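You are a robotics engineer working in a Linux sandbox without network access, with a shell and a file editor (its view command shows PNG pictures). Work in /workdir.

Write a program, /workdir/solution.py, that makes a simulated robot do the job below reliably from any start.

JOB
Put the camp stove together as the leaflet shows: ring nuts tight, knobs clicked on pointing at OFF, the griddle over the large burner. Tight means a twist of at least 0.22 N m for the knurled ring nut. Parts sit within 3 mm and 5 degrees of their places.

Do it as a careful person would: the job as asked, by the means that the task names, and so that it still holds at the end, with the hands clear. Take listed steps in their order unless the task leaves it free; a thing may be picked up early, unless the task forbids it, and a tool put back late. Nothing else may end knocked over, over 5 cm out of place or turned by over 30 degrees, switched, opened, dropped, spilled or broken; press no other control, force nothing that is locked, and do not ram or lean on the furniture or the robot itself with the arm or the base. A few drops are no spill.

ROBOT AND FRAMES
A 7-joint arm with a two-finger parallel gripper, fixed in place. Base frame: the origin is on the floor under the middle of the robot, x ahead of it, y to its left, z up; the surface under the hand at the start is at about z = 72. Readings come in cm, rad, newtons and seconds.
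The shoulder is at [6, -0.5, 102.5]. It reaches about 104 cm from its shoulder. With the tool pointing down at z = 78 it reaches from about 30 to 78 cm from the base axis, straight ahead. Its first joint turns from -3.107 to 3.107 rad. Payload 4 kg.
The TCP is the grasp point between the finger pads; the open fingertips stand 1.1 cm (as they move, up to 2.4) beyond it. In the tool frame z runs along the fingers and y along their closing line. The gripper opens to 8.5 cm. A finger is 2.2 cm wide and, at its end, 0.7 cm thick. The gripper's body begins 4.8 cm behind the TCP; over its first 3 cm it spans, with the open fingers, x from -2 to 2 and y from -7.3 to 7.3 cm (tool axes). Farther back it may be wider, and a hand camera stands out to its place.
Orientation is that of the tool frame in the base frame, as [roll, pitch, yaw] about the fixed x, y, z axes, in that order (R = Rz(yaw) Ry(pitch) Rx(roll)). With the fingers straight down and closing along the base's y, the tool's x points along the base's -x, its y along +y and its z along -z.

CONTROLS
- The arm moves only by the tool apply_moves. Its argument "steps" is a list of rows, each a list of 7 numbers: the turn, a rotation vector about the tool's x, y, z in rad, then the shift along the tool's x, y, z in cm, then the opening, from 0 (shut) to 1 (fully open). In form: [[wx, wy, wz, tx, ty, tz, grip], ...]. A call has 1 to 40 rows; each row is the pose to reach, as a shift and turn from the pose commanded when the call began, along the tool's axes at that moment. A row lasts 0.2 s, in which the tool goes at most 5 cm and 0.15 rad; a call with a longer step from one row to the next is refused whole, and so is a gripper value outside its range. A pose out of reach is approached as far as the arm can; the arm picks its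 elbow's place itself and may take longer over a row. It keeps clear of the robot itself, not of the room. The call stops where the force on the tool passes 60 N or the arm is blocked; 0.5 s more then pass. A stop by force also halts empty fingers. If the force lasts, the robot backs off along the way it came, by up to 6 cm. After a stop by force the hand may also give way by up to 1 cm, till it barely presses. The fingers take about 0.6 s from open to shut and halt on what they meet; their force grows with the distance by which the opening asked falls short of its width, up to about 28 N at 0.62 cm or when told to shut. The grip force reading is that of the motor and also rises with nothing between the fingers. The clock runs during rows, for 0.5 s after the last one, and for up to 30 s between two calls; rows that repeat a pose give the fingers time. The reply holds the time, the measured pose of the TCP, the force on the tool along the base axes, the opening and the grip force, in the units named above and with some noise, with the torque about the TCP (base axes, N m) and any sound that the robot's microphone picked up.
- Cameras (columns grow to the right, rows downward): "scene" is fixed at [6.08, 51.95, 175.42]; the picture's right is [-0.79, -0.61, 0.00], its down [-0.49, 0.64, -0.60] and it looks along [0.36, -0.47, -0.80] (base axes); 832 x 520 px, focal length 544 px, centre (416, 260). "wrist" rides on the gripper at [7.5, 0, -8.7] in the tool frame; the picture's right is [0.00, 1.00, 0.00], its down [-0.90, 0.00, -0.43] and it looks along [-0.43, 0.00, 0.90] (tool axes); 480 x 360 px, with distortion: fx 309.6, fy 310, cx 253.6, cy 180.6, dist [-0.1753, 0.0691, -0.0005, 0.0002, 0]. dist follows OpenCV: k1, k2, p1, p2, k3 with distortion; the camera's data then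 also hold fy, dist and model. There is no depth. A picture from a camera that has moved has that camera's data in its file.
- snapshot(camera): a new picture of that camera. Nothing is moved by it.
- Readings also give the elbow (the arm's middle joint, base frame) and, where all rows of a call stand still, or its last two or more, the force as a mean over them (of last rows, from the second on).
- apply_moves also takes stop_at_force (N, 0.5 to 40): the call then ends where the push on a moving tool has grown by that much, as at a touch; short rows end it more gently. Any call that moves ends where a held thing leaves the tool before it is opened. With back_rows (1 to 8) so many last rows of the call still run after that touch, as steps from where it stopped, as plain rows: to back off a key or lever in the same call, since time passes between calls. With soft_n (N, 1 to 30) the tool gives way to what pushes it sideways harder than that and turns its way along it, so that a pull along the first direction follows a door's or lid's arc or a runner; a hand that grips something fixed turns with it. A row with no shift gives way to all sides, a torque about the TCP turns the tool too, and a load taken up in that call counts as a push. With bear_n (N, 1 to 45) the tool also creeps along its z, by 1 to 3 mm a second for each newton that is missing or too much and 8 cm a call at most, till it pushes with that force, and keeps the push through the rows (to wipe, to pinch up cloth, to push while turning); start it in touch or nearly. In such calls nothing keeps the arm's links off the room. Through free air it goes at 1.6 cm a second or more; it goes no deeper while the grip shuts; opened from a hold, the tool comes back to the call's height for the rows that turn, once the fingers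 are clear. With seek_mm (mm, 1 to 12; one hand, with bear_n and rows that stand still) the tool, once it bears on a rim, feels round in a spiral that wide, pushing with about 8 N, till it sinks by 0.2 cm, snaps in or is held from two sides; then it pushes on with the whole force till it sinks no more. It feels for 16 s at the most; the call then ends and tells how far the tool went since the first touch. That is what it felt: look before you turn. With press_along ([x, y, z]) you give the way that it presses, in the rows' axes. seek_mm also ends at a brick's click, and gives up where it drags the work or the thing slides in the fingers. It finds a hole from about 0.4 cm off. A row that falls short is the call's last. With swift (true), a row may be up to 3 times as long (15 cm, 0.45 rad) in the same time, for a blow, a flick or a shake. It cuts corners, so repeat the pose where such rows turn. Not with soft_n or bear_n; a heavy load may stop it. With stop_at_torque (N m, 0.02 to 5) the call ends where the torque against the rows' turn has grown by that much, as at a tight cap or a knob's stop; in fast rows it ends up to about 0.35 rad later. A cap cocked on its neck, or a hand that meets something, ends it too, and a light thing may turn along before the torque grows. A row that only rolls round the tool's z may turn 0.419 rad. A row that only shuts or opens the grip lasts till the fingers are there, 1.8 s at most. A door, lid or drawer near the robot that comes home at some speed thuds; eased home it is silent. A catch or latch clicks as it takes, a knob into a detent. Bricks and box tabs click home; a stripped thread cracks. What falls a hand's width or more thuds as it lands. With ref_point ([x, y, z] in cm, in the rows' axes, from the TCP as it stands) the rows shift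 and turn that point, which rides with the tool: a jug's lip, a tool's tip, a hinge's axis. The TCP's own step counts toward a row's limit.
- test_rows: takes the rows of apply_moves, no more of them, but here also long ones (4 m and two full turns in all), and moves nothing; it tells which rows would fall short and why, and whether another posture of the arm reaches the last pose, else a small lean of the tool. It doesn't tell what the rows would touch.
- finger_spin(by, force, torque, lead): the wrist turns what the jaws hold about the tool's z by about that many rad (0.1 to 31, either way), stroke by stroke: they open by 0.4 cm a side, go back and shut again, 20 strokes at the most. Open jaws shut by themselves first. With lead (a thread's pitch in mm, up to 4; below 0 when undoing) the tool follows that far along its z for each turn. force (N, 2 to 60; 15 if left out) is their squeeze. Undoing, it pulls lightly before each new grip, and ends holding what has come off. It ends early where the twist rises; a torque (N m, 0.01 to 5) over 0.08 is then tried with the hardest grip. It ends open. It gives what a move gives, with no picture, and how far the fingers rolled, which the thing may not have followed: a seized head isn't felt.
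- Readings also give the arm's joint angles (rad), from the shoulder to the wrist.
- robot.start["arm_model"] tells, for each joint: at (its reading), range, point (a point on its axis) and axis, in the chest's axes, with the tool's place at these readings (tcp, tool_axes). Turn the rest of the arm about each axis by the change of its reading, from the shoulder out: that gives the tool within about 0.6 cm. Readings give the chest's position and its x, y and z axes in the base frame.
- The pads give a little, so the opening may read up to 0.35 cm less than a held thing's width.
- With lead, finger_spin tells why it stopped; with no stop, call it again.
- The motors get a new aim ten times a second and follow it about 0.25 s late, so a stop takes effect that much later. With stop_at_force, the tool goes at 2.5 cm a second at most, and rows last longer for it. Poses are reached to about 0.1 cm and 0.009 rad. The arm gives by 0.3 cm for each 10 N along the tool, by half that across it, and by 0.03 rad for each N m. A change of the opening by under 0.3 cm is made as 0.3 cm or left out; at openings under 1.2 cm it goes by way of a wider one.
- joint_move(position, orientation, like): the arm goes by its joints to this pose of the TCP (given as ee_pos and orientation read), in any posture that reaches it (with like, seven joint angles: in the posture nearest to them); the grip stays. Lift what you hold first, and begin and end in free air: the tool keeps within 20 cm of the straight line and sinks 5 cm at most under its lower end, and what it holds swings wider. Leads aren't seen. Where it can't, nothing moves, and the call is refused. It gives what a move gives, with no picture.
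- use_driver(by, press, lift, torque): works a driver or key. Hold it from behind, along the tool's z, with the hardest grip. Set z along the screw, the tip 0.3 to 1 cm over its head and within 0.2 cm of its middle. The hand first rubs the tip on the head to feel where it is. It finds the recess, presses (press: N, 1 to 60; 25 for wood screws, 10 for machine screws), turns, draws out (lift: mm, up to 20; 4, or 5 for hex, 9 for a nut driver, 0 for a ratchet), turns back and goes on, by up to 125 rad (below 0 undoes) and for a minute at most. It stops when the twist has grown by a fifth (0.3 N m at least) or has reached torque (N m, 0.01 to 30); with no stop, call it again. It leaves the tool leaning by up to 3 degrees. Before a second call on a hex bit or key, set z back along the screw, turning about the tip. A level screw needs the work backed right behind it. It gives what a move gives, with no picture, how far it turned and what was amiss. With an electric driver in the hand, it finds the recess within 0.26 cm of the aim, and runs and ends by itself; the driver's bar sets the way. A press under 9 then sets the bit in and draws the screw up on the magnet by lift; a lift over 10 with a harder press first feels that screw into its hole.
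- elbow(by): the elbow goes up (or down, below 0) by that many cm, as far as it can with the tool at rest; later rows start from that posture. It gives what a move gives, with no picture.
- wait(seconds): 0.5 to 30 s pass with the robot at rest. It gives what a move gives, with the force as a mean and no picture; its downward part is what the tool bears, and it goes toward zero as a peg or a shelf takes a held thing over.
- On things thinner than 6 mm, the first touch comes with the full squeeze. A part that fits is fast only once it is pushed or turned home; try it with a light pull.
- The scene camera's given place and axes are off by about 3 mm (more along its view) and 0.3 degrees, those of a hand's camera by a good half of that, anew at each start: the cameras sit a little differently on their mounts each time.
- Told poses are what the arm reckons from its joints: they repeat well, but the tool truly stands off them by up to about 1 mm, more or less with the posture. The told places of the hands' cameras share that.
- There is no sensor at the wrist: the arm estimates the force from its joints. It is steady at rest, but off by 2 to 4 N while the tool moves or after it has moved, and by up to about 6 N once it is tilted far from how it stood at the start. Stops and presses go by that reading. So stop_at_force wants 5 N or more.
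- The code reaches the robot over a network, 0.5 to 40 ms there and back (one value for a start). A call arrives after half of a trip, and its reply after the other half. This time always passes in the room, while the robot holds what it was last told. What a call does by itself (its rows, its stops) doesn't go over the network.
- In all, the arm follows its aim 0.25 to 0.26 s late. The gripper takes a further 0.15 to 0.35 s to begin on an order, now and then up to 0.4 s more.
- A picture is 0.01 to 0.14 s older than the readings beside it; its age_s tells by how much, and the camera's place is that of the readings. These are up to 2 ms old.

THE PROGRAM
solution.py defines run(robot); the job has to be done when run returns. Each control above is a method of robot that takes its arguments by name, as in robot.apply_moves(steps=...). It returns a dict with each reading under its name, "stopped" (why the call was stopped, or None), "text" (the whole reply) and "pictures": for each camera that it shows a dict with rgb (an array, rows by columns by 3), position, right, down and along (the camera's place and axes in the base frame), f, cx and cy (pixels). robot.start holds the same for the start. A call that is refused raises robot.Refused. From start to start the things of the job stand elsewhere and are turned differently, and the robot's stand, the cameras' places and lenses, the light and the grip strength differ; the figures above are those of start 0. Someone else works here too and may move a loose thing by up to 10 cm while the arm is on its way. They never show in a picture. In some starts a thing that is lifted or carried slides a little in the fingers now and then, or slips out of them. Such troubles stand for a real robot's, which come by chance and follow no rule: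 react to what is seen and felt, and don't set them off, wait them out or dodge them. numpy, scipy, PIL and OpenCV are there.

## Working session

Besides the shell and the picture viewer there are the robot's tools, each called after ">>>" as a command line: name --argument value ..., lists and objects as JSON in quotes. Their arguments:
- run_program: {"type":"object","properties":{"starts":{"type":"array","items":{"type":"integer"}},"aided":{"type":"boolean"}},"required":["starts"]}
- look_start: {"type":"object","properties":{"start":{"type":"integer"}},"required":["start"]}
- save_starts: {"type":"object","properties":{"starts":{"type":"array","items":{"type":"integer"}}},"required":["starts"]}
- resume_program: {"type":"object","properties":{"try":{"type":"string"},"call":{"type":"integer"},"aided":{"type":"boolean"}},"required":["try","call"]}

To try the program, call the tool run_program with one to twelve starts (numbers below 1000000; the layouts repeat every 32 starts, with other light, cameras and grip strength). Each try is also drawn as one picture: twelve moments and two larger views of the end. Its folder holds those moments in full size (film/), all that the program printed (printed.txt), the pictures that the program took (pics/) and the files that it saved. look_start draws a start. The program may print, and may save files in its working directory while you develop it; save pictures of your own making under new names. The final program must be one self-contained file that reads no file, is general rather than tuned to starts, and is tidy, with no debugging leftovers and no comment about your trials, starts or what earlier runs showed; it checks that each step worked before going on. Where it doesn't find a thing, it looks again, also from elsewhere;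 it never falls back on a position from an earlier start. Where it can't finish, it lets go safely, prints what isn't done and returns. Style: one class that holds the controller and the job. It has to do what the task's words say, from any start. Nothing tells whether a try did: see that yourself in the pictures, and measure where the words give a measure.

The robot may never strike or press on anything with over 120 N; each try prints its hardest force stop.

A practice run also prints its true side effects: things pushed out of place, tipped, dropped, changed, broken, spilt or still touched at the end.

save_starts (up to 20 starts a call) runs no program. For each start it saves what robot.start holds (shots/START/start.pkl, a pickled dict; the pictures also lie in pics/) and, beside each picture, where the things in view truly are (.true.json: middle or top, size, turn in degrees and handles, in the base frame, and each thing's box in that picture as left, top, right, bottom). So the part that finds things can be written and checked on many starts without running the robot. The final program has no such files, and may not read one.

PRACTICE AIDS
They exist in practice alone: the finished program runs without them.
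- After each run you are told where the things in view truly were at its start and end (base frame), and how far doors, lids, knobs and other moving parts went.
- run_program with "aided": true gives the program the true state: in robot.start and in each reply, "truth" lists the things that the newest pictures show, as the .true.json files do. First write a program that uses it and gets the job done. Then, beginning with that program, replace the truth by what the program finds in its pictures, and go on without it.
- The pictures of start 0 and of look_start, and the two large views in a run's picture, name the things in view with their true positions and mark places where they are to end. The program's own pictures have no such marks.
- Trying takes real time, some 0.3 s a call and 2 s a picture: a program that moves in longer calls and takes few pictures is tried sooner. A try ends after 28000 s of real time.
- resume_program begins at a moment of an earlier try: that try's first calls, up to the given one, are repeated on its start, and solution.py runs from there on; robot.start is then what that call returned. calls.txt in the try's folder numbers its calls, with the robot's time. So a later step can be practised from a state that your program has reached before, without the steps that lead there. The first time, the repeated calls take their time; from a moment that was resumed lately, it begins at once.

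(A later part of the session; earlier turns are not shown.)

```bash
cd /workdir; cat src/40_space.py src/45_steps.py; cat tools/dbg.py tools/x_shield.py tools/t18.py tools/build.py
```

```text
# ------------------------------------------------------------------ reach and paths

SHOULDER = np.array([6.0, 0.0, 102.5])
UPPER_ARM, FOREARM, WRIST_TO_TCP = 42.08, 31.43, 30.95
LONGEST_SPAN, MOST_BEND, MOST_ROLL = 72.3, 1.95, 2.45


def tool_pose(yaw, pitch=0.0, lean=0.0):
    """Fingers down, the camera's side toward yaw; pitch swings the tips to that side, lean across it."""
    return turn(z=yaw) @ turn(y=-pitch) @ turn(x=PI + lean)


def camera_pose(distance, slant, bearing, spin=0.0):
    """The tool pose whose camera looks at the origin, slanted toward a bearing and spun about its gaze."""
    eye = turn(z=bearing) @ turn(y=slant) @ turn(z=spin) @ shift(z=distance)
    return eye @ tool_pose(0.0, CAMERA_SLANT) @ shift(*-CAMERA_IN_HAND)


def azimuth_of(points):
    return np.arctan2(points[..., 1] - SHOULDER[1], points[..., 0] - SHOULDER[0])


def around_arm(radius, azimuth, z):
    return np.array([SHOULDER[0] + radius * math.cos(azimuth), SHOULDER[1] + radius * math.sin(azimuth), z])


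def wrist_of(poses):
    """The wrist's place relative to the shoulder."""
    return poses[..., :3, 3] - WRIST_TO_TCP * poses[..., :3, 2] - SHOULDER


def roll_of(poses):
    """The tool's yaw relative to the direction in which the arm reaches out."""
    yaw = np.arctan2(poses[..., 1, 0] + poses[..., 0, 1], poses[..., 0, 0] - poses[..., 1, 1])
    return wrap(yaw - azimuth_of(poses[..., :3, 3]))


def reach_margin(poses):
    """Roughly how many cm the tool poses lie inside the arm's reach."""
    wrist = wrist_of(poses)
    span, outward = np.linalg.norm(wrist, axis=-1), np.hypot(wrist[..., 0], wrist[..., 1])
    fold = np.clip((FOREARM ** 2 + span ** 2 - UPPER_ARM ** 2) / (2 * FOREARM * span), -1, 1)
    rise = np.arctan2(wrist[..., 2], outward) - np.arccos(fold)
    axis = poses[..., :3, 2]
    ahead = (wrist[..., :2] * axis[..., :2]).sum(-1) / outward
    aside = np.abs(wrist[..., 0] * axis[..., 1] - wrist[..., 1] * axis[..., 0]) / outward
    along = np.cos(rise) * ahead + np.sin(rise) * axis[..., 2]
    inward = np.sin(rise) * ahead - np.cos(rise) * axis[..., 2]
    return np.min([LONGEST_SPAN - span, span - 25.0, outward - 14.0,
                   20 * (MOST_BEND - np.arccos(np.clip(along, -1, 1))),
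                   20 * (inward + 0.05 - np.minimum(1.5 * aside, 0.3)),
                   10 * (MOST_ROLL - np.abs(roll_of(poses)))], axis=0)


def within_reach(poses):
    """The poses, drawn in toward the arm where they lie too far out."""
    poses, wrist = np.array(poses), wrist_of(poses)
    outward = np.hypot(wrist[..., 0], wrist[..., 1])
    excess = np.maximum(outward - np.sqrt(np.maximum(LONGEST_SPAN ** 2 - wrist[..., 2] ** 2, 0)), 0)
    poses[..., :2, 3] -= wrist[..., :2] * (excess / outward)[..., None]
    return poses


def to_polar(pose):
    """Radius, azimuth, height and roll of a tool pose, and its lean about two axes."""
    place, roll = pose[:3, 3], roll_of(pose)
    lean = rotvec_of(turn(z=-roll - azimuth_of(place)) @ pose @ turn(x=PI))
    return np.array([np.hypot(*(place - SHOULDER)[:2]), azimuth_of(place), place[2], roll, *lean[:2]])


def swing(start, end):
    """The path between two polar poses, as a function of shares from 0 to 1."""
    def path(shares):
        return within_reach(np.array([
            standing(*around_arm(radius, azimuth, z), azimuth + roll) @ turn(lean_x, lean_y) @ turn(x=PI)
            for radius, azimuth, z, roll, lean_x, lean_y in start + np.outer(shares, end - start)]))
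    return path


def straight(start, end):
    """The straight path between two poses, as a function of shares from 0 to 1."""
    move = inverse(start) @ end
    step = np.r_[move[:3, 3], rotvec_of(move)]
    return lambda shares: np.array([start @ nudge(share * step) for share in shares])


def paced(path, stride):
    """Poses along a path, one for each row of a move, with a gentle start and stop."""
    shares = np.linspace(0, 1, 41)
    poses = path(shares)
    moves = inverse(poses[:-1]) @ poses[1:]
    rows = np.maximum(np.linalg.norm(moves[:, :3, 3], axis=1) / stride,
                      Rotation.from_matrix(moves[:, :3, :3]).magnitude() / 0.135)
    rows = np.r_[0, np.cumsum(rows + 1e-9)]
    speeds = np.zeros(0)
    while speeds.sum() < rows[-1]:
        count = np.arange(len(speeds) + 1) + 1
        speeds = np.minimum(np.minimum(count, count[::-1]) / 3, 1)
    return path(np.interp(np.cumsum(speeds) / speeds.sum() * rows[-1], rows, shares))


# ------------------------------------------------------------------ clearance
# Obstacles are boxes and tubes; the hand and what it holds are sets of spheres.

def box(pose, half_x, half_y, bottom, top):
    return SimpleNamespace(pose=pose @ shift(z=(bottom + top) / 2), half=(half_x, half_y, (top - bottom) / 2))


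def tube(pose, outer, top, inner=None):
    """An upright tube; without an inner radius it is solid."""
    middle = 0.0 if inner is None else (inner + outer) / 2
    return SimpleNamespace(pose=pose @ shift(z=top / 2), middle=middle, half=(outer - middle, top / 2))


def solids_of(kind, pose):
    if kind.family == 'shield':
        return [box(pose, kind.radius, 0.4, 0.0, kind.height)]
    if kind is BOWL:
        return [tube(pose, kind.radius, kind.height, 3.7), tube(pose, 3.8, 0.3)]
    if kind is SUPPORT:
        prongs = [box(pose @ turn(z=k * PI / 2) @ shift(4.15), 1.05, 0.25, 0.0, kind.height) for k in range(4)]
        return [tube(pose, kind.radius, 1.55, 4.45), *prongs]
    if kind is GRIDDLE:
        ears = [box(pose @ shift(x), 0.3, 1.6, 0.0, kind.height) for x in (-5.2, 5.2)]
        return [tube(pose, kind.radius, 1.1), *ears]
    return [tube(pose, kind.radius, kind.height)]


def deck_solids(stove):
    """The shield channels and the spindles."""
    return [box(stove @ shift(y=8.7), 13.1, 0.7, 0.0, 1.8),
            *(box(stove @ shift(x, 1.9), 0.7, 6.1, 0.0, 1.8) for x in (-14.0, 14.0)),
            *(tube(stove @ shift(*at), 0.7, 1.4) for at in SPINDLES)]


def near(solids, pose):
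    """The solids that a hand working at the pose could touch."""
    return [solid for solid in solids if apart(solid.pose, pose) < 30 + max(solid.half)]


def overlap(part, other):
    return apart(part.pose, other.pose) < 0.7 * (part.kind.radius + other.kind.radius)


def hand_spheres(width):
    """Rows of x, y, z and radius in the tool frame."""
    tip, gap = fingertip(width), width / 2
    half = []
    for depth in (0.4, 1.1, 1.9, 2.7, 3.5):
        radius = 0.38 + 0.09 * depth
        half += [(side * (1.1 - radius), gap + radius, tip - depth, radius) for side in (-1, 0, 1)]
    fold = 0.8 - 0.094 * width
    knuckle = np.array([gap + 2.1, tip - 6.0])
    crank = np.array([2.7 + 3.15 * math.cos(fold), -9.2 + 3.15 * math.sin(fold)])
    for x in (-0.6, 0.6):
        half += [(x, gap + 1.3, tip - 4.6, 1.0), (x, *knuckle, 1.35), (x, 1.6, -6.4, 1.5)]
    half += [(0, *crank, 1.6), (0, *(knuckle + crank) / 2, 1.7), (0, 3.6, -6.4, 1.9),
             (0, 2.4, -8.6, 2.2), (0, 0.6, -11.0, 3.4), (5.7, 2.3, -16.3, 3.8),
             *((x, y, -8.8, 0.55) for x, y in ((-4.85, 0.4), (-4.85, 1.15), (-4.0, 1.15), (-3.1, 1.15))),
             *((-4.3, 0.6, z, 1.2) for z in (-9.7, -11.0, -12.3, -13.6))]
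    middle = [(8.3, 0, -10.0, 2.8), (0, 0, -14.0, 4.2), *((0, 0, z, 4.9) for z in (-18, -21.5, -25, -28.5, -32))]
    return np.vstack([half, np.array(half) * (1, -1, 1, 1), middle])


def part_spheres(kind, pose):
    """Points all over a part at a pose, as spheres of no size."""
    if kind.family == 'shield':
        points = np.outer(np.linspace(-kind.radius, kind.radius, 17), (1, 0, 0))
    else:
        inner = [circle(kind.radius * share, 0.0)[::4, :3] for share in (0.1, 0.5)]
        points = np.vstack([np.unique(kind.body[:, :3], axis=0)[::2], *inner])
    return np.c_[carry(pose, points), np.zeros(len(points))]


def clearance(poses, spheres, solids):
    """For each tool pose, the least distance of the spheres from the solids, up to 5 cm."""
    points = spheres[:, :3] @ np.swapaxes(poses[..., :3, :3], -1, -2) + poses[..., None, :3, 3]
    least = np.full(poses.shape[:-2], 5.0)
    for solid in solids:
        local = np.abs(carry(inverse(solid.pose), points))
        if len(solid.half) == 2:
            local = np.stack([np.abs(np.hypot(local[..., 0], local[..., 1]) - solid.middle), local[..., 2]], -1)
        beyond = local - solid.half
        distance = np.linalg.norm(np.maximum(beyond, 0), axis=-1) + np.minimum(beyond.max(-1), 0)
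        least = np.minimum(least, (distance - spheres[:, 3]).min(-1))
    return least


def backed(poses, distances):
    """Each tool pose drawn back along its own axis by each of the distances."""
    return within_reach(poses[..., None, :, :] @ np.array([shift(z=-d) for d in distances]))


def lifted(poses, heights):
    """Each tool pose raised by each of the heights."""
    return within_reach(np.array([shift(z=h) for h in heights]) @ poses[..., None, :, :])


def lowest(poses, spheres):
    """For each tool pose, the height of the spheres' lowest point."""
    return (poses[..., 2, :3] @ spheres[:, :3].T - spheres[:, 3]).min(-1) + poses[..., 2, 3]


def pose_costs(poses, opening, solids, floor):
    """How awkward it is to reach, and to leave, each tool pose; infinite where it can't be done."""
    margin, hand = reach_margin(poses), hand_spheres(opening)
    costs = np.full(len(poses), np.inf)
    usable = (margin >= 0) & (lowest(poses, hand) > floor)
    if usable.any():
        ways = np.concatenate([backed(poses[usable], (0, 1.5, 3.5, 6, 9)), lifted(poses[usable], (3, 7, 11))], 1)
        room = clearance(ways, hand, solids).min(1)
        costs[usable] = np.where(room > 0.25, 3 * np.maximum(1.6 - room, 0) ** 2, np.inf)
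    return costs + 0.05 * np.maximum(3 - margin, 0) ** 2 + 0.05 * roll_of(poses) ** 2


# ------------------------------------------------------------------ grasps and steps

ALL_YAWS = np.arange(24) * PI / 12
LOWEST_TIP = 0.17
NUT_TRAVEL = 0.9
BOWL_SLOPE = math.radians(21.5)
PITCHES = np.radians((0, -16, -8, 8, 15, 21, 26, 31, 36, 42))
# For the parts that are held across: the height to which the pads reach down, and the middle of the wall.
WALLS = {'nut': (0.33, 0.55), 'cup': (1.4, 1.9), 'ring': (0.65, 1.05), 'top': (0.55, 0.85), 'knob': (0.7, 1.1)}


def grasp_of(pinch, depth, width, opening, yaw, pitch=0.0, lean=0.0, slide=0.0):
    """A grasp whose pads meet at a point of the part, their tips reaching by depth beyond it."""
    pose = shift(*pinch) @ tool_pose(yaw, pitch, lean) @ shift(slide, 0.0, depth - fingertip(width))
    return SimpleNamespace(pose=pose, held=inverse(pose), width=width, opening=opening, cost=2.5 * abs(pitch))


def tip_grasp(pinch, spare, width, opening, yaw, pitch):
    """A grasp whose fingertips end at a point of the part, their lower corners at most spare below it."""
    slide = max(1.1 - spare / (abs(math.sin(pitch)) + 1e-6), 0.0)
    return grasp_of(pinch, 0.0, width, opening, yaw, pitch, slide=math.copysign(slide, pitch))


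def rim_grasps():
    """Pinches of a drip bowl's sloping wall; pads that lean otherwise than the wall tip the bowl into line."""
    grasps = []
    for yaw, side, pitch, excess in itertools.product(
            np.arange(48) * PI / 24, (-1, 1), np.radians((0, -6, 6, 12, 18, 24, 30)), (0.0, 0.11, -0.11, -0.2)):
        pinch = carry(turn(z=yaw), np.array([1.1 * math.sin(pitch), side * 4.04, 1.02 + abs(math.sin(pitch))]))
        grasp = grasp_of(pinch, 0.5, 0.35, 1.3, yaw, pitch, -side * (BOWL_SLOPE + excess))
        grasp.held = grasp_of(pinch, 0.5, 0.35, 1.3, yaw, pitch, -side * BOWL_SLOPE).held
        grasp.cost += 4 * abs(pitch) + 15 * abs(excess)
        grasps.append(grasp)
    return grasps


def shield_grasps(kind):
    """Pinches of a shield's top edge; pads that lean tip the shield about its foot, into line."""
    opening, most = (3.0, 4) if kind is SHORT_SHIELD else (4.4, 8)
    grasps = []
    for yaw, lean in itertools.product((0, PI), np.radians(np.arange(-most, most + 1))):
        grasp = grasp_of((0.0, 0.0, 9.1), 0.9, 0.22, opening, yaw)
        grasp.pose = shift(z=1.0) @ turn(x=lean) @ shift(z=-1.0) @ grasp.pose
        grasp.cost = 30 * abs(lean)
        grasps.append(grasp)
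    return grasps


def prong_grasps():
    """Pinches of a pan support's prong: across its head, or by its flat sides, between which it sags."""
    grasps = []
    for yaw, pitch in itertools.product(ALL_YAWS[::6], np.radians(np.arange(-8, 57, 4))):
        pinch = carry(turn(z=yaw), np.array([-4.13, 0.0, 5.9]))
        grasps += [tip_grasp(pinch, 0.1, 2.05, 3.4, yaw + side, pitch) for side in (-PI / 2, PI / 2)]
        for skew in np.radians((0, -10, 10, -20, 20)):
            grasp = grasp_of(pinch - 0.4 * UP, 0.0, 0.45, 3.4, yaw + skew, pitch)
            grasp.held = grasp_of(pinch - 0.4 * UP, 0.0, 0.45, 3.4, yaw, pitch).held
            grasp.cost += 2.0 + 5 * abs(skew)
            grasps.append(grasp)
    return grasps


def ear_grasps():
    """Pinches of the griddle's ears."""
    return [grasp_of((x, 0.0, 1.25 + 1.1 * abs(math.sin(pitch))), 0.0, 0.4, 2.0, yaw, pitch)
            for x in (-5.18, 5.18) for yaw in (-PI / 2, PI / 2) for pitch in PITCHES]


def wall_grasps(kind, tilt):
    """Grasps across the round wall of a small part that stands, lies on its side or is upside down."""
    low, middle = WALLS[kind.family]
    width, opening = 2.92 if kind is KNOB else 2 * kind.radius, 2 * kind.radius + 1.4
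    if 0.7 < tilt < PI - 0.7:
        return [grasp_of((0.0, 0.0, middle), 0.7, width, opening, yaw, pitch)
                for yaw in ALL_YAWS for pitch in np.radians(np.arange(-120, 121, 8))]
    frame, pitches = np.eye(4), PITCHES
    if tilt > PI / 2:
        frame, pitches, low = shift(z=kind.height) @ turn(x=PI), np.radians(np.arange(-48, 81, 4)), 0.33
    grasps = []
    for yaw, pitch in itertools.product(ALL_YAWS, pitches):
        grasp = tip_grasp((0.0, 0.0, low), low - LOWEST_TIP, width, opening, yaw, pitch)
        grasp.pose = frame @ grasp.pose
        grasp.held, grasp.cost = inverse(grasp.pose), 2.5 * (PI - tilt_of(grasp.pose))
        grasps.append(grasp)
    return grasps


def grasps_for(part):
    """All the ways to hold a part, as tool poses in its frame."""
    if part.kind.family in WALLS:
        return wall_grasps(part.kind, tilt_of(part.pose))
    if part.kind.family == 'shield':
        return shield_grasps(part.kind)
    return {'bowl': rim_grasps, 'support': prong_grasps, 'griddle': ear_grasps}[part.kind.family]()


def step_of(kind, at, height, hover, guide=None, yaws=ALL_YAWS, force=6.0, slack=0.3, play=0.0):
    """One part's place on the stove.

    It is lowered from hover cm above that place till it presses with the force, and has gone in
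    if that is within slack; guide is the outline, about the deck under it, of what it goes onto.
    Where that stands off its own place, the part is set nearer to the right place by the play.
    """
    return SimpleNamespace(kind=kind, seat=shift(*at, height), hover=hover, yaws=yaws, force=force, slack=slack,
                           play=play, guide=None if guide is None else placed(shift(z=-height), guide))


def leaflet_steps():
    post, washer = circle(0.6, 2.9), circle(0.7, 0.3)
    burners = list(zip(POSTS, CUPS, RINGS, TOPS))
    return [
        *(step_of(BOWL, at, 0.0, 3.6, post) for at in POSTS),
        *(step_of(NUT, at, 0.3, 3.3, post, slack=NUT_TRAVEL + 0.3) for at in POSTS),
        *(step_of(cup, at, 1.55, 2.2, post) for at, cup, _, _ in burners),
        *(step_of(ring, at, 3.45, 1.6, placed(shift(z=1.55), cup.rounds), play=0.07) for at, cup, ring, _ in burners),
        *(step_of(top, at, 4.38, 1.6, placed(shift(z=3.45), ring.rounds), play=0.07) for at, _, ring, top in burners),
        *(step_of(SUPPORT, at, 0.0, 3.0, BOWL.rounds, ALL_YAWS[3::6]) for at in POSTS),
        *(step_of(KNOB, at, 0.3, 2.0, washer, [PI / 2]) for at in SPINDLES),
        step_of(GRIDDLE, POSTS[0], 5.9, 1.8, None, [-PI / 2, PI / 2]),
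        *(step_of(SHORT_SHIELD, (x, 1.9), 0.0, 2.7, None, [-PI / 2, PI / 2], 12.0, 1.2) for x in (-14.0, 14.0)),
        step_of(LONG_SHIELD, (0.0, 8.7), 0.0, 2.7, None, [0.0, PI], 12.0, 1.2)]




# ================================================================== PRACTICE WRAPPER (not in the final file)
import pickle as _pk, time as _tm, io as _io, sys as _sys, base64 as _b64, traceback as _tb
np.set_printoptions(precision=2, suppress=True, linewidth=200)
_KINDS = {k.name: k for k in ROUND_KINDS + [SHORT_SHIELD, LONG_SHIELD]}
_G = SimpleNamespace(n=0, t=0.0, meta={}, job=None, truth=[], stack=[], fits=[])
_RESUME = None
_SKIP = False
class _P(_pk.Pickler):
    def persistent_id(self, o):
        return o.name if isinstance(o, SimpleNamespace) and any(o is k for k in _KINDS.values()) else None
class _U(_pk.Unpickler):
    def persistent_load(self, n): return _KINDS[n]
def _strip(p): return SimpleNamespace(**{k: v for k, v in vars(p).items() if k != 'views'})
def _state(j):
    d = {k: v for k, v in vars(j).items() if k not in ('robot', 'steps', 'survey', 'hints')}
    d['shields'] = [_strip(p) for p in d['shields']]
    b = _io.BytesIO(); _P(b).dump(d); return b.getvalue()
_LOG = open('log.txt', 'w', buffering=1); _SHORT = []
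def _log(*a):
    print(f'[{_G.n:4d} {_G.t:6.1f}]', *a, file=_LOG)
    if a[0] in ('MISHAP in', 'CRASH', 'SKIP', 'REFUSED'): _SHORT.append(f'{_G.n} s{len(_G.job.fitted)} ' + ' '.join(map(str, a[:4]))[:110])
def _d(a, b):
    m = inverse(a) @ b
    return f'{m[:3,3]} {np.degrees(rotvec_of(m)).round(1)}'
class _Robot:
    def __init__(s, r): s.r = r; s.start = r.start; s.Refused = r.Refused
    def __getattr__(s, name):
        f = getattr(s.r, name)
        def call(**kw):
            try: r = f(**kw)
            except s.r.Refused as e:
                _log('REFUSED', name, str(e)[:200]); raise
            _G.n += 1; _G.t = r.get('time', _G.t)
            if name == 'snapshot':
                j = _G.job; _G.truth = r.get('truth') or []
                _G.meta[_G.n] = dict(tool=j.tool, width=j.width, mount=j.mount, where='/'.join(_G.stack), truth=_G.truth, state=_state(j) if j.leaflet is not None else None)
            else:
                st = r.get('stopped'); _G.last = r
                _G.meta.setdefault('calls', []).append((_G.n, name, '/'.join(_G.stack), r.get('ee_pos'), r.get('orientation'), r.get('joint angles'), r.get('ft_force'), st))
                if st and 'left the tool' in st: _log('SLIP', _G.job.held and _G.job.held.kind.name, 'tool', r['ee_pos'], 'since grip %.1f' % (_G.t - _G.grip[0]), 'moved', np.array(r['ee_pos']) - _G.grip[1])
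                if _G.job.held is None: _G.grip = _G.t, np.array(r['ee_pos'])
                if st and 'as much as was asked' not in st: _log('STOP', name, st[:260], 'w', r.get('width'), 'F', r.get('ft_force'))
                if r.get('heard'): _log('HEARD', r['heard'], '/'.join(_G.stack))
                if any('out of reach' in k for k in r): _log('OUT OF REACH', '/'.join(_G.stack), r['ee_pos'], r['joint angles'])
                if name == 'finger_spin': _log('spin', r.get('fingers rolled'), r['ee_pos'], r['torque'])
            return r
        return call
def _true(kind, pose):
    key = {'ring nut': 'nut', 'griddle': 'griddle'}.get(kind.name, kind.name)
    c = [t for t in _G.truth if key in t['name']]
    if not c: return ''
    t = min(c, key=lambda t: np.hypot(*(np.array(t['centre'][:2]) - pose[:2, 3])))
    return f"TRUE d{np.array(t['centre'])-carry(pose, UP*kind.height/2)} tilt {t['tilt']} yaw {t['yaw']}/{math.degrees(yaw_of(pose)):.0f}"
_fit = fit
def fit(views, outline, pose, *a, **k):
    f = _fit(views, outline, pose, *a, **k); f.start = pose; _G.fits.append(f); return f
def _fs(f): return f'm{f.match:.2f} s{f.seen:.2f} {_d(f.start, f.pose)}'
def _wrap(name, after=None):
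    f = getattr(StoveAssembler, name, None)
    if f is None: return
    def g(self, *a, **k):
        _G.stack.append(name); n0 = len(_G.fits); t0 = _tm.process_time()
        before = SimpleNamespace(held=None if self.held is None else self.held.pose, arg=getattr(a[0], 'pose', None) if a else None)
        try: r = f(self, *a, **k)
        except RuntimeError as e:
            if not getattr(e, 'told', 0): _log('MISHAP in', '/'.join(_G.stack), ':', e, '|', [_fs(x) for x in _G.fits[n0:][-2:]]); _log('   last', _G.last.get('stopped'), 'F', _G.last.get('ft_force'), 'T', _G.last.get('torque'), 'w', self.width, 'miss', _d(_G.goal, self.tool), 'q', self.joints); e.told = 1
            raise
        finally: _G.stack.pop()
        if after: after(self, a, r, _G.fits[n0:], before, _tm.process_time() - t0)
        return r
    setattr(StoveAssembler, name, g)
def _pol(p): v = to_polar(p); return f'r{v[0]:.0f} az{math.degrees(v[1]):.0f} roll{v[3]:.2f} lean{np.degrees(v[4:]).round()}'
def _survey(j, a, r, F, b, dt):
    _log('survey cpu %.0f' % dt, 'stove', j.stove[:3, 3], round(math.degrees(yaw_of(j.stove)), 1), 'mount', _d(np.eye(4), j.mount), 'rack', j.rack[:2, 3], round(math.degrees(yaw_of(j.rack))), 'leaflet', j.leaflet[:2, 3], round(math.degrees(yaw_of(j.leaflet))))
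    L = j.loose_parts(); _log('   ', len(L), [(p.kind.name, *p.pose[:2, 3].round(1).tolist()) for p in L])
_wrap('survey', _survey)
_wrap('find_furniture', lambda j, a, r, F, b, dt: _log('furniture', round(max(f.match for f in F[:8]), 2), round(max(f.match for f in F[8:]), 2)))
_wrap('calibrate', lambda j, a, r, F, b, dt: _log('calibrate', [round(f.match, 2) for f in F[-3:]]))
_wrap('plan', lambda j, a, r, F, b, dt: _log('  plan', _pol(a[0].pose @ r.pose), 'room %.2f' % clearance(a[0].pose @ r.pose, hand_spheres(r.opening), j.solids([a[0]])), 'cpu %.1f' % dt))
_wrap('confirm', lambda j, a, r, F, b, dt: F and _log('  confirm', f'm{max(f.match for f in F[-5:]):.2f} s{F[-1].seen:.2f}', _d(b.arg, a[0].pose), _true(a[0].kind, a[0].pose)))
_wrap('measure_shield', lambda j, a, r, F, b, dt: _log('  shield', _pol(j.tool), _fs(F[-1]), _d(b.arg, a[0].pose), _true(a[0].kind, a[0].pose)))
_wrap('pick', lambda j, a, r, F, b, dt: _log('  picked w', j.width, [round(f.match, 2) for f in F[-2:]], 'vs plan', _d(j.held.grasp.held, j.held.pose), 'free', _d(j.held.pose, getattr(j.held, 'seen', j.held).pose)))
_wrap('check_hold', lambda j, a, r, F, b, dt: _log('  hold', 'SLID' if not alike(j.held.pose, b.held, 1e-3, 1) else '', ' | '.join(f'm{f.match:.2f}'  for f in F), _d(b.held, j.held.pose) if j.held.pose is not b.held else '', 'w', j.width, _true(j.held.kind, j.tool @ j.held.pose)))
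_wrap('follow_stove', lambda j, a, r, F, b, dt: _log('  follow', _pol(j.tool), ' | '.join(_fs(f) for f in F[-2:])))
_wrap('press_down', lambda j, a, r, F, b, dt: _log('  press', a[1], 'gap %.2f' % r[0], 'xy', (j.tool - a[0])[:2, 3], 'stopped' if r[1]['stopped'] else 'no stop', r[1]['ft_force']))
_wrap('check_seat', lambda j, a, r, F, b, dt: _log('  seat', ' | '.join(_fs(f) for f in F[-3:]), _true(a[0].kind, a[1])))
_hunt = hunt
def hunt(views, kind, *a):
    f = _hunt(views, kind, *a)
    _log('  stray hunt', kind.name, f and 'm%.2f t%.0f %s' % (f.match, math.degrees(tilt_of(f.pose)), (f.pose @ kind.middle)[:3, 3]), f and _true(kind, f.pose)); return f
_wrap('plan_rest', lambda j, a, r, F, b, dt: _log('  rest', _pol(r), 'part tilt %.0f' % math.degrees(tilt_of(r @ j.held.pose)), 'cpu %.1f' % dt))
for _n in ('put_on', 'tighten', 'recover', 'find', 'look_at', 'sweep', 'set_down', 'find_stray', 'find_again', 'unwind', 'lower', 'snap_on'): _wrap(_n)
_send = StoveAssembler.send
def _sd(self, poses, **k): _G.goal = poses[-1]; return _send(self, poses, **k)
StoveAssembler.send = _sd
_fit_part = StoveAssembler.fit_part
def _fp(self, step):
    _log('STEP', len(self.fitted), step.kind.name)
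    _G.meta[f'step{len(self.fitted)}'] = (_G.n, _state(self)); _pk.dump(_G.meta, open('meta.pkl', 'wb'))
    try: return _fit_part(self, step)
    except RuntimeError as e:
        if not _SKIP: raise
        _log('SKIP', step.kind.name, e); self.fitted.append(SimpleNamespace(kind=step.kind, pose=self.stove @ step.seat))
StoveAssembler.fit_part = _fp
def run(robot):
    j = _G.job = StoveAssembler(_Robot(robot))
    if _RESUME:
        _G.n = _RESUME[0]; vars(j).update(_U(_io.BytesIO(_b64.b64decode(_RESUME[1]))).load())
        j.survey = lambda: None
        global leaflet_steps
        rest = leaflet_steps()[len(j.fitted):][:_RESUME[2]]; leaflet_steps = lambda: rest
    try: j.run()
    except Exception: _log('CRASH', _tb.format_exc()[-90:]); _tb.print_exc(file=_LOG)
    _log('END fitted', len(j.fitted), 'cpu %.0f' % _tm.process_time())
    print(*_SHORT[:5], f'fitted {len(j.fitted)}, {len(_SHORT)} notes', sep='\n')
    _pk.dump(_G.meta, open('meta.pkl', 'wb'))
_TIMES = [1.6,1.9,2.1,3.0,3.3,3.4,3.6,3.9,4.1,4.4,4.5,4.7,5.2,6.1,6.4,6.9,7.0,7.8,8.1,8.8,10.5,12.0]
_G.when = None
_send0 = StoveAssembler.send
def _send1(self, poses, **k):
    if _G.when is not None and self.held is not None and self.held.kind.family == 'shield':
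        n = max(1, round((_G.when - (_G.t - _G.grip[0])) / 0.2))
        if n <= len(poses) and n < 39:
            _G.when = None
            moves = inverse(self.aim) @ np.array([*poses[:n + 1], poses[min(n, len(poses) - 1)]])
            rows = np.c_[Rotation.from_matrix(moves[:, :3, :3]).as_rotvec(), moves[:, :3, 3], np.zeros(len(moves))]
            rows[max(n - 2, 0):, 6] = 0.15
            self.read(self.robot.apply_moves(steps=rows.tolist())); self.aim = self.tool; self.opening = 1.3
            _log('LET GO', self.held.kind.name, self.tool[:3, 3], 'after %.1f' % (_G.t - _G.grip[0]))
            raise _Fell()
    return _send0(self, poses, **k)
class _Fell(Exception): pass
StoveAssembler.send = _send1
_orig = StoveAssembler.fit_part
def _fp4(self, step):
    rng = np.random.default_rng(int(abs(self.stove[0, 3]) * 10) + len(self.fitted)); kind = step.kind
    if kind.family != 'shield': return _orig(self, step)
    _G.when = rng.choice(_TIMES)
    try: return _orig(self, step)
    except _Fell:
        place = (self.tool @ self.held.pose)[:3, 3]; self.held = None; self.opening = 8.5
        self.move(lifted(self.aim, [3.0])[0])
        _G.meta[f'fell{len(self.fitted)}'] = (_G.n, _state(self)); ns = []; ts = []
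        for slant, roll in STRAY_VIEWS:
            self.look_at(np.r_[place[:2], TABLE_Z + 4], 38.0, slant, roll, 100.0); ns.append(_G.n)
            ts = max(ts, [(t['centre'], t['tilt'], t['yaw']) for t in _G.truth if t['name'] == kind.name], key=len)
        _log('DATA', repr(dict(kind=kind.name, step=len(self.fitted), place=place.round(1).tolist(), views=ns, truth=ts)))
        self.fitted.append(SimpleNamespace(kind=NUT, pose=self.stove @ shift(z=-4)))
StoveAssembler.fit_part = _fp4
_SKIP = True
exec(open('/workdir/tools/data.py').read())
C=cases('026'); ims=[]
for i,c in enumerate(C):
    V=[load(c.run,n) for n in c.views]; j=V[0].job
    t=min(c.truth,key=lambda t:(abs(t[0][2]-78)<.1 or abs(t[0][2]-82)<.1)*9+math.dist(t[0][:2],c.place[:2]),default=None)
    c.t=t
    if t:
        p=np.array(t[0]); k='rack' if abs(p[2]-78)<.15 and t[1]<8 else 'seat' if abs(p[2]-82)<.1 and t[1]<6 else ''
        print(i,c.run[4:],c.kind[:5],'from z%.0f'%c.place[2],'tilt',t[1],'z',p[2],'stove',carry(inverse(j.stove),p)[:2].round(),'rack',carry(inverse(j.rack),p)[:2].round(),k)
        if not k: ims.append(label(show(V[0],[],1),f'{i} t{t[1]}'))
    else: print(i,c.run,c.kind,'no truth'); ims.append(label(show(V[0],[],1),f'{i}'))
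if __name__=='__main__': mont(ims,'/workdir/tmp/a.png',4,0.85)
"""build.py [final | dbg | resume RUN STEP]"""
import sys, glob, pickle, base64
src=''.join(open(f).read() for f in sorted(glob.glob('/workdir/src/[0-8]*.py')))
mode=sys.argv[1] if len(sys.argv)>1 else 'dbg'
if mode!='final':
    dbg=open('/workdir/tools/dbg.py').read()
    if mode=='resume':
        n,state=pickle.load(open(f'/workdir/runs/{sys.argv[2]}/meta.pkl','rb'))['step'+sys.argv[3]]
        dbg=dbg.replace('_RESUME = None',f'_RESUME = ({n}, {base64.b64encode(state)!r}, {int(sys.argv[4]) if sys.argv[4:] else 99})'); print('resume at call',n)
    import os
    src+=dbg+(open(os.environ['X']).read() if os.environ.get('X') else '')
compile(src,'solution.py','exec')
open('/workdir/solution.py','w').write(src)
```

```bash
cd /workdir; python3 tools/build.py final; wc solution.py; python3 tools/t18.py; cat tools/data.py tools/h.py tools/ed.py
```

```text
 1751 10561 86562 solution.py
0 start1 short from z88 tilt 121 z 74.7 stove [-19.   2.] rack [-22. -16.] 
1 start1 short from z85 tilt 90 z 72.1 stove [29. 20.] rack [26.  3.] 
2 start1 long  from z78 tilt 2 z 82.0 stove [-0.  9.] rack [-3. -8.] seat
3 start10 short from z88 tilt 3 z 82.0 stove [-14.   2.] rack [  7. -32.] seat
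4 start10 short from z78 tilt 0 z 78.0 stove [ -9. -27.] rack [ 7. -2.] rack
5 start10 long  from z88 tilt 18 z 77.8 stove [ -3. -27.] rack [ 1. -1.] 
6 start11 short from z82 tilt 3 z 82.0 stove [-14.   2.] rack [-14. -15.] seat
7 start11 short from z78 tilt 2 z 78.0 stove [ 8. 15.] rack [ 8. -2.] rack
8 start11 long  from z82 tilt 0 z 82.0 stove [0. 9.] rack [ 0. -9.] seat
9 start14 short from z80 tilt 47 z 75.5 stove [-16.  12.] rack [-8. -8.] 
10 start14 short from z80 tilt 0 z 82.0 stove [14.  2.] rack [ 20. -23.] seat
11 start14 long  from z81 tilt 84 z 75.2 stove [-9. 18.] rack [-1. -3.] 
12 start16 short from z78 tilt 0 z 78.0 stove [  8. -18.] rack [-7. -2.] rack
13 start16 short from z76 tilt 2 z 78.0 stove [ -6. -15.] rack [ 8. -3.] rack
14 start16 long  from z88 tilt 98 z 73.5 stove [ 4. 17.] rack [  3. -36.] 
15 start3 short from z85 tilt 53 z 75.1 stove [-6. 13.] rack [-8. -8.] 
16 start3 short from z82 tilt 0 z 82.0 stove [14.  2.] rack [ 12. -19.] seat
17 start3 long  from z83 tilt 59 z 74.7 stove [ 1. 15.] rack [-1. -7.] 
18 start5 short from z88 tilt 4 z 78.0 stove [ 1. 15.] rack [-8. -2.] rack
19 start5 short from z85 tilt 72 z 75.7 stove [15. 15.] rack [ 7. -4.] 
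20 start5 long  from z80 tilt 0 z 82.0 stove [-0.  9.] rack [-9. -9.] seat
21 start6 short from z77 tilt 2 z 82.0 stove [-14.   2.] rack [-16. -20.] seat
22 start6 short from z77 tilt 0 z 82.0 stove [14.  2.] rack [ 12. -17.] seat
23 start6 long  from z82 tilt 2 z 82.0 stove [-0.  9.] rack [ -3. -12.] seat
24 start7 short from z84 tilt 3 z 78.0 stove [-10.  17.] rack [-7. -2.] rack
25 start7 short from z78 tilt 3 z 82.0 stove [14.  2.] rack [ 12. -23.] seat
26 start7 long  from z85 tilt 41 z 75.9 stove [ 3. 12.] rack [  4. -10.] 
27 start9 short from z87 tilt 90 z 74.5 stove [-2. 14.] rack [-4. -4.] 
28 start9 short from z78 tilt 2 z 78.0 stove [10. 16.] rack [ 7. -2.] rack
29 start9 long  from z76 tilt 3 z 78.0 stove [ 3. 20.] rack [-0.  2.] rack
exec(open('/workdir/tools/h.py').read())
import ast
def cases(prefix='024'):
    out=[]
    for f in sorted(glob.glob(f'/workdir/runs/{prefix}*/log.txt')):
        run=f.split('/')[-2]
        for l in open(f):
            if ' DATA ' in l:
                d=ast.literal_eval(l.split(' DATA ')[1]); d['run']=run; out.append(SimpleNamespace(**d))
    return out
import sys, glob, pickle, json, time
sys.path.insert(0,'/workdir/tools')
exec(''.join(open(f).read() for f in sorted(glob.glob('/workdir/src/[0-8]*.py'))))
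from mont import mont
np.set_printoptions(precision=2,suppress=True,linewidth=170)
def rec(run,n): return pickle.load(open(glob.glob(f'{run}/v_{n:03d}_*.pkl')[0],'rb'))
def loadv(run,n,mount=np.eye(4)):
    r=rec(run,n); v=make_view(r['pic'],mount); v.r=r; v.raw=r['pic']['rgb']
    v.tool=shift(*r['p']); v.tool[:3,:3]=r['R']
    if 'dist' in r['pic']:
        for h in finger_hulls(r['width']): blank_out(v,carry(v.tool,h))
    return v
def truth(s): return json.load(open(f'/workdir/shots/{s%32}/pics/000_scene.true.json'))['things']
def show(v,items=(),scale=2,mask=False,texts=()):
    im=cv2.resize(v.raw[...,::-1],None,fx=scale,fy=scale,interpolation=cv2.INTER_CUBIC)
    if mask:
        m=cv2.resize(v.clear,None,fx=scale,fy=scale)<.5; im[m,0]=200
    for o in items:
        vis=((v.pose[:3,3]-o[:,:3])*o[:,6:]).sum(1)>0
        for u in (project(v,o[vis,:3])+.5)*scale-.5:
            if np.all(np.abs(u)<1e4): cv2.circle(im,(int(u[0]*16),int(u[1]*16)),12,(255,0,255),-1,cv2.LINE_AA,4)
    for p,t in texts:
        u=project(v,p)*scale; cv2.putText(im,t,(int(u[0]),int(u[1])),0,.45,(0,255,255),1)
    return im
import io as _io, functools, os
KINDS={k.name:k for k in ROUND_KINDS+[SHORT_SHIELD,LONG_SHIELD]}
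class _U(pickle.Unpickler):
    def persistent_load(self,n): return KINDS[n]
@functools.lru_cache(None)
def metas(run):
    m=pickle.load(open(f'/workdir/runs/{run}/meta.pkl','rb'))
    keys=sorted(k for k in m if isinstance(k,int))
    fs=sorted((f for f in glob.glob(f'/workdir/runs/{run}/pics/*.png') if not os.path.basename(f).startswith('000_')),key=lambda f:int(os.path.basename(f).split('_')[0]))
    for k,f in zip(keys,fs[-len(keys):]): m[k]['file']=f
    return {k:m[k] for k in keys}
class Fake:
    start=dict(ee_pos=[43,0,110],orientation=[PI,0,0],width=8.5,**{'joint angles':[0]*7})
def load(run,n,mount=None):
    m=metas(run)[n]; pic=json.load(open(m['file'][:-3]+'json')); pic['rgb']=cv2.imread(m['file'])[...,::-1]
    wrist='dist' in pic
    v=make_view(pic,(m['mount'] if mount is None else mount) if wrist else np.eye(4)); v.raw=pic['rgb']; v.tool=m['tool']; v.m=m; v.n=n; v.pic=pic
    if wrist:
        for h in finger_hulls(m['width']): blank_out(v,carry(v.tool,h))
    v.job=StoveAssembler(Fake())
    if m['state']: vars(v.job).update(_U(_io.BytesIO(m['state'])).load())
    return v
def label(im,t):
    im=np.ascontiguousarray(im); cv2.putText(im,t,(4,16),0,.55,(0,255,255),1); return im
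def sub(f,a,b):
    s=open(f).read(); assert s.count(a)==1,(f,a,s.count(a)); open(f,'w').write(s.replace(a,b))
def between(f,a,b,new):
    s=open(f).read(); assert s.count(a)==1,(f,a,s.count(a)); i=s.index(a); j=s.index(b,i) if b else len(s); open(f,'w').write(s[:i]+new+s[j:])
G,O,H,V,F,S,T,J=['/workdir/src/'+n+'.py' for n in '10_geometry 20_outlines 25_hand 30_vision 35_fixtures 40_space 45_steps 50_job'.split()]
D='/workdir/tools/dbg.py'
```

View /workdir/tmp/a.png

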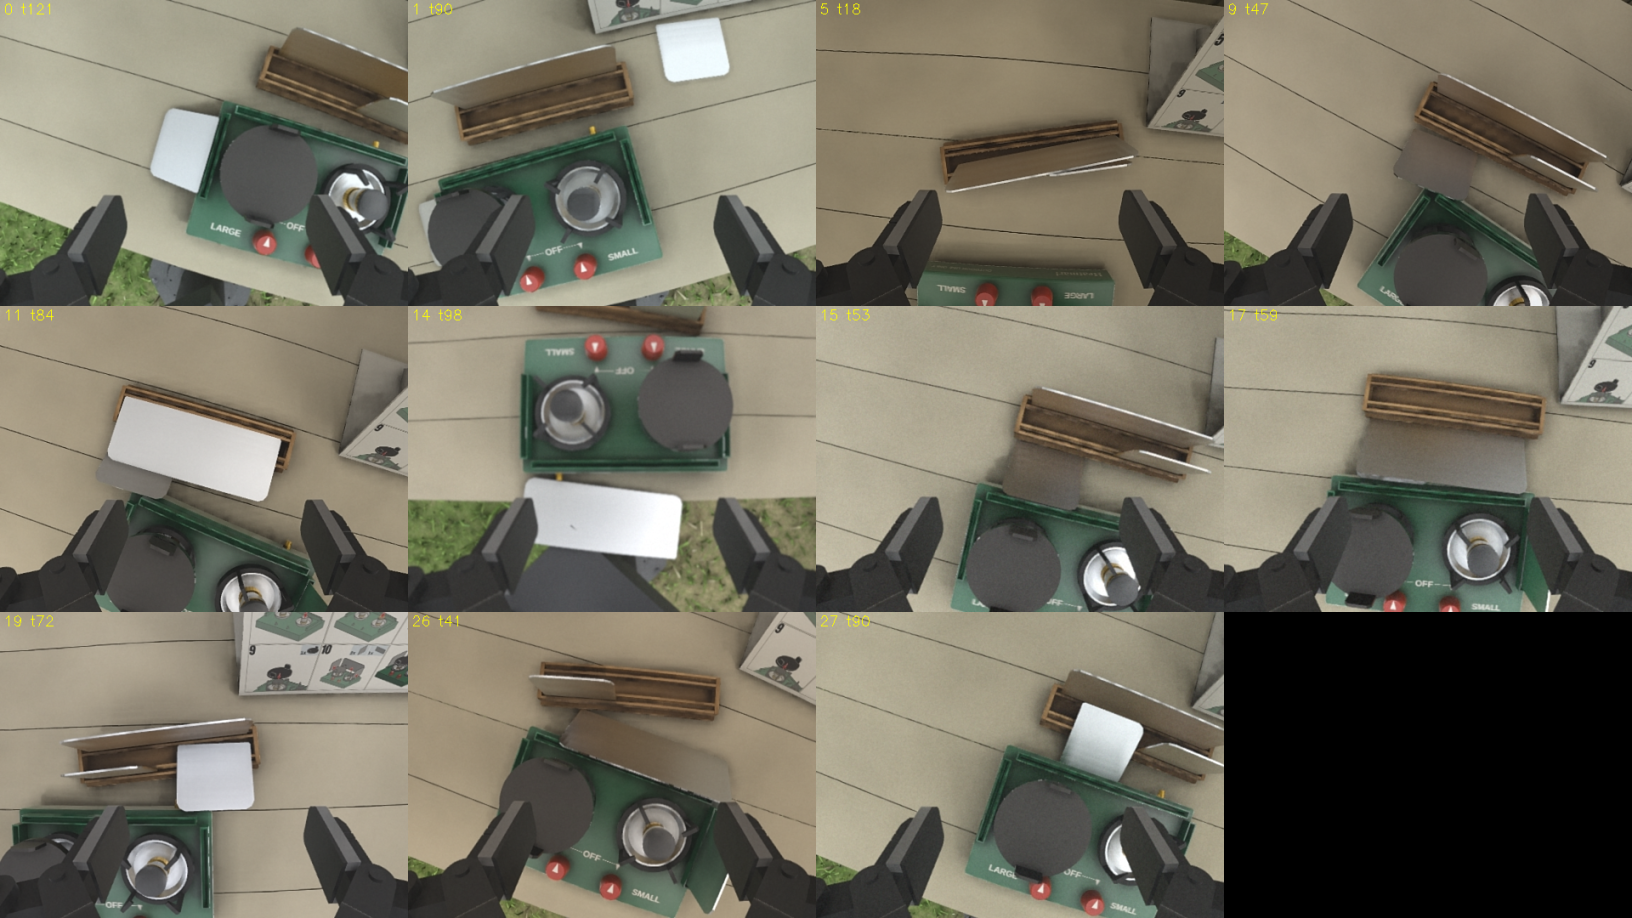

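```bash
cd /workdir; grep -h "SLIP" runs/*/log.txt | cut -c1-150; echo; grep -c "picked w" runs/*/log.txt | awk -F: '{s+=$2} END {print s}'; grep -l "left the tool" runs/*/log.txt runs/*/printed.txt 2>/dev/null| wc -l; grep -h "left the tool" runs/*/log.txt | wc -l
```

```text
[ 106  358.6] SLIP ring nut tool [41.96, 25.9, 82.94] since grip 4.4 moved [ 0.37 11.18  8.29]
[ 477 1116.6] SLIP griddle tool [35.96, 58.87, 87.3] since grip 4.5 moved [ 4.53 -4.9  11.68]
[ 364  906.1] SLIP pan support tool [55.76, -11.95, 81.26] since grip 21.4 moved [ 11.49 -59.25   3.64]
[ 323  897.6] SLIP pan support tool [30.78, 42.28, 90.57] since grip 7.0 moved [-13.16  21.26  12.94]
[ 376  989.5] SLIP pan support tool [34.82, 35.92, 90.55] since grip 6.1 moved [-4.99 18.16 12.92]
[ 832 1746.1] SLIP knob tool [43.16, 27.59, 88.48] since grip 22.9 moved [ 41.88 -33.34  13.45]
[  51   96.3] SLIP drip bowl tool [71.13, -22.58, 86.98] since grip 3.9 moved [-0.08  0.   12.23]
[  69  125.3] SLIP drip bowl tool [72.69, -19.44, 76.84] since grip 1.6 moved [ 0.02 -0.01  2.04]
[ 228  730.3] SLIP small burner top tool [61.54, 23.63, 76.89] since grip 1.6 moved [0.01 0.01 2.06]
[ 314  867.9] SLIP griddle tool [17.73, 45.02, 87.43] since grip 4.5 moved [ 7.84 -4.01 11.81]
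[  53  117.5] SLIP drip bowl tool [58.85, -38.27, 86.77] since grip 4.1 moved [-0.02 -0.02 11.98]
[  72  161.9] SLIP drip bowl tool [56.09, -17.31, 87.38] since grip 4.7 moved [-0.6   4.36 12.62]
[ 291  862.1] SLIP pan support tool [52.07, 47.81, 81.88] since grip 1.2 moved [ 0.05 -0.09  1.09]
[ 386 1019.3] SLIP griddle tool [39.8, 26.18, 86.29] since grip 4.1 moved [ 0.44 -1.99 10.7 ]
[ 405 1050.0] SLIP griddle tool [33.86, 28.04, 82.04] since grip 3.3 moved [-0.03  0.03  6.34]
[ 195  664.5] SLIP small flame ring tool [52.51, 24.52, 82.82] since grip 4.5 moved [-14.97  14.43   7.88]
[ 349  903.5] SLIP griddle tool [15.17, 44.12, 78.71] since grip 1.7 moved [-0.05  0.01  3.01]
[ 285  811.4] SLIP knob tool [49.6, 26.34, 89.09] since grip 6.4 moved [-11.72  12.54  14.  ]
[ 304  852.7] SLIP knob tool [17.84, 48.5, 88.1] since grip 7.8 moved [ 23.5  -22.62  13.02]
[ 297  616.8] SLIP drip bowl tool [68.29, -10.52, 87.08] since grip 3.9 moved [ 0.   -0.08 12.25]
[ 183  419.3] SLIP small burner top tool [61.19, 46.39, 85.11] since grip 14.5 moved [ 6.05 72.68 10.75]
[ 226  502.9] SLIP knob tool [53.66, 34.03, 88.61] since grip 6.5 moved [  9.66 -12.65  14.02]
[ 262  569.2] SLIP drip bowl tool [68.59, -10.23, 76.8] since grip 1.7 moved [0.02 0.03 2.03]
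[ 349 1060.0] SLIP large flame ring tool [56.63, -24.16, 79.04] since grip 3.4 moved [3.58 9.45 4.33]
[ 394 1151.4] SLIP small flame ring tool [57.7, -14.29, 78.86] since grip 3.0 moved [-0.26  0.91  3.79]
[ 469 1328.8] SLIP large burner top tool [61.06, -11.37, 77.98] since grip 6.9 moved [ 0.02 -0.01  3.99]
[ 813 2065.9] SLIP griddle tool [40.13, 46.27, 81.8] since grip 3.6 moved [ 0.05 -0.02  6.14]
[ 373 1074.7] SLIP small flame ring tool [49.46, -35.12, 76.88] since grip 1.9 moved [0.04 0.   2.01]
[ 520 1385.3] SLIP pan support tool [51.97, -15.27, 92.34] since grip 8.1 moved [12.3  34.48 12.06]
[ 173  520.3] SLIP ring nut tool [46.5, -12.48, 81.95] since grip 3.4 moved [ 0.02 -0.04  7.27]
[ 453 1236.8] SLIP pan support tool [38.08, 60.03, 81.01] since grip 8.8 moved [-3.66 17.36  0.42]
[ 730 1759.4] SLIP long wind shield tool [67.8, 12.54, 86.79] since grip 2.1 moved [ 0.09 -0.01  3.18]
[  50  103.9] SLIP drip bowl tool [63.74, 25.4, 80.23] since grip 5.0 moved [-7.48  9.92  5.44]
[  53  115.1] SLIP drip bowl tool [57.77, -7.63, 78.5] since grip 3.0 moved [-0.15  0.54  3.68]
[ 258  793.1] SLIP large burner top tool [63.28, 55.96, 80.57] since grip 3.2 moved [ 0.05 -0.01  6.18]
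[ 194  681.4] SLIP small flame ring tool [67.45, 10.42, 76.85] since grip 1.6 moved [-0.02  0.05  2.01]
[ 278  832.4] SLIP pan support tool [14.99, 74.85, 91.0] since grip 4.2 moved [ 0.03  0.01 10.76]
[ 305  891.1] SLIP pan support tool [14.31, 75.53, 91.41] since grip 4.1 moved [ 0.01 -0.07 11.04]
[ 281  791.0] SLIP pan support tool [59.09, 29.46, 94.25] since grip 6.9 moved [  2.2  -17.57  13.98]
[ 267  776.9] SLIP pan support tool [26.0, 53.04, 94.58] since grip 9.2 moved [ 33.52 -25.09  14.09]

943
40
115
```

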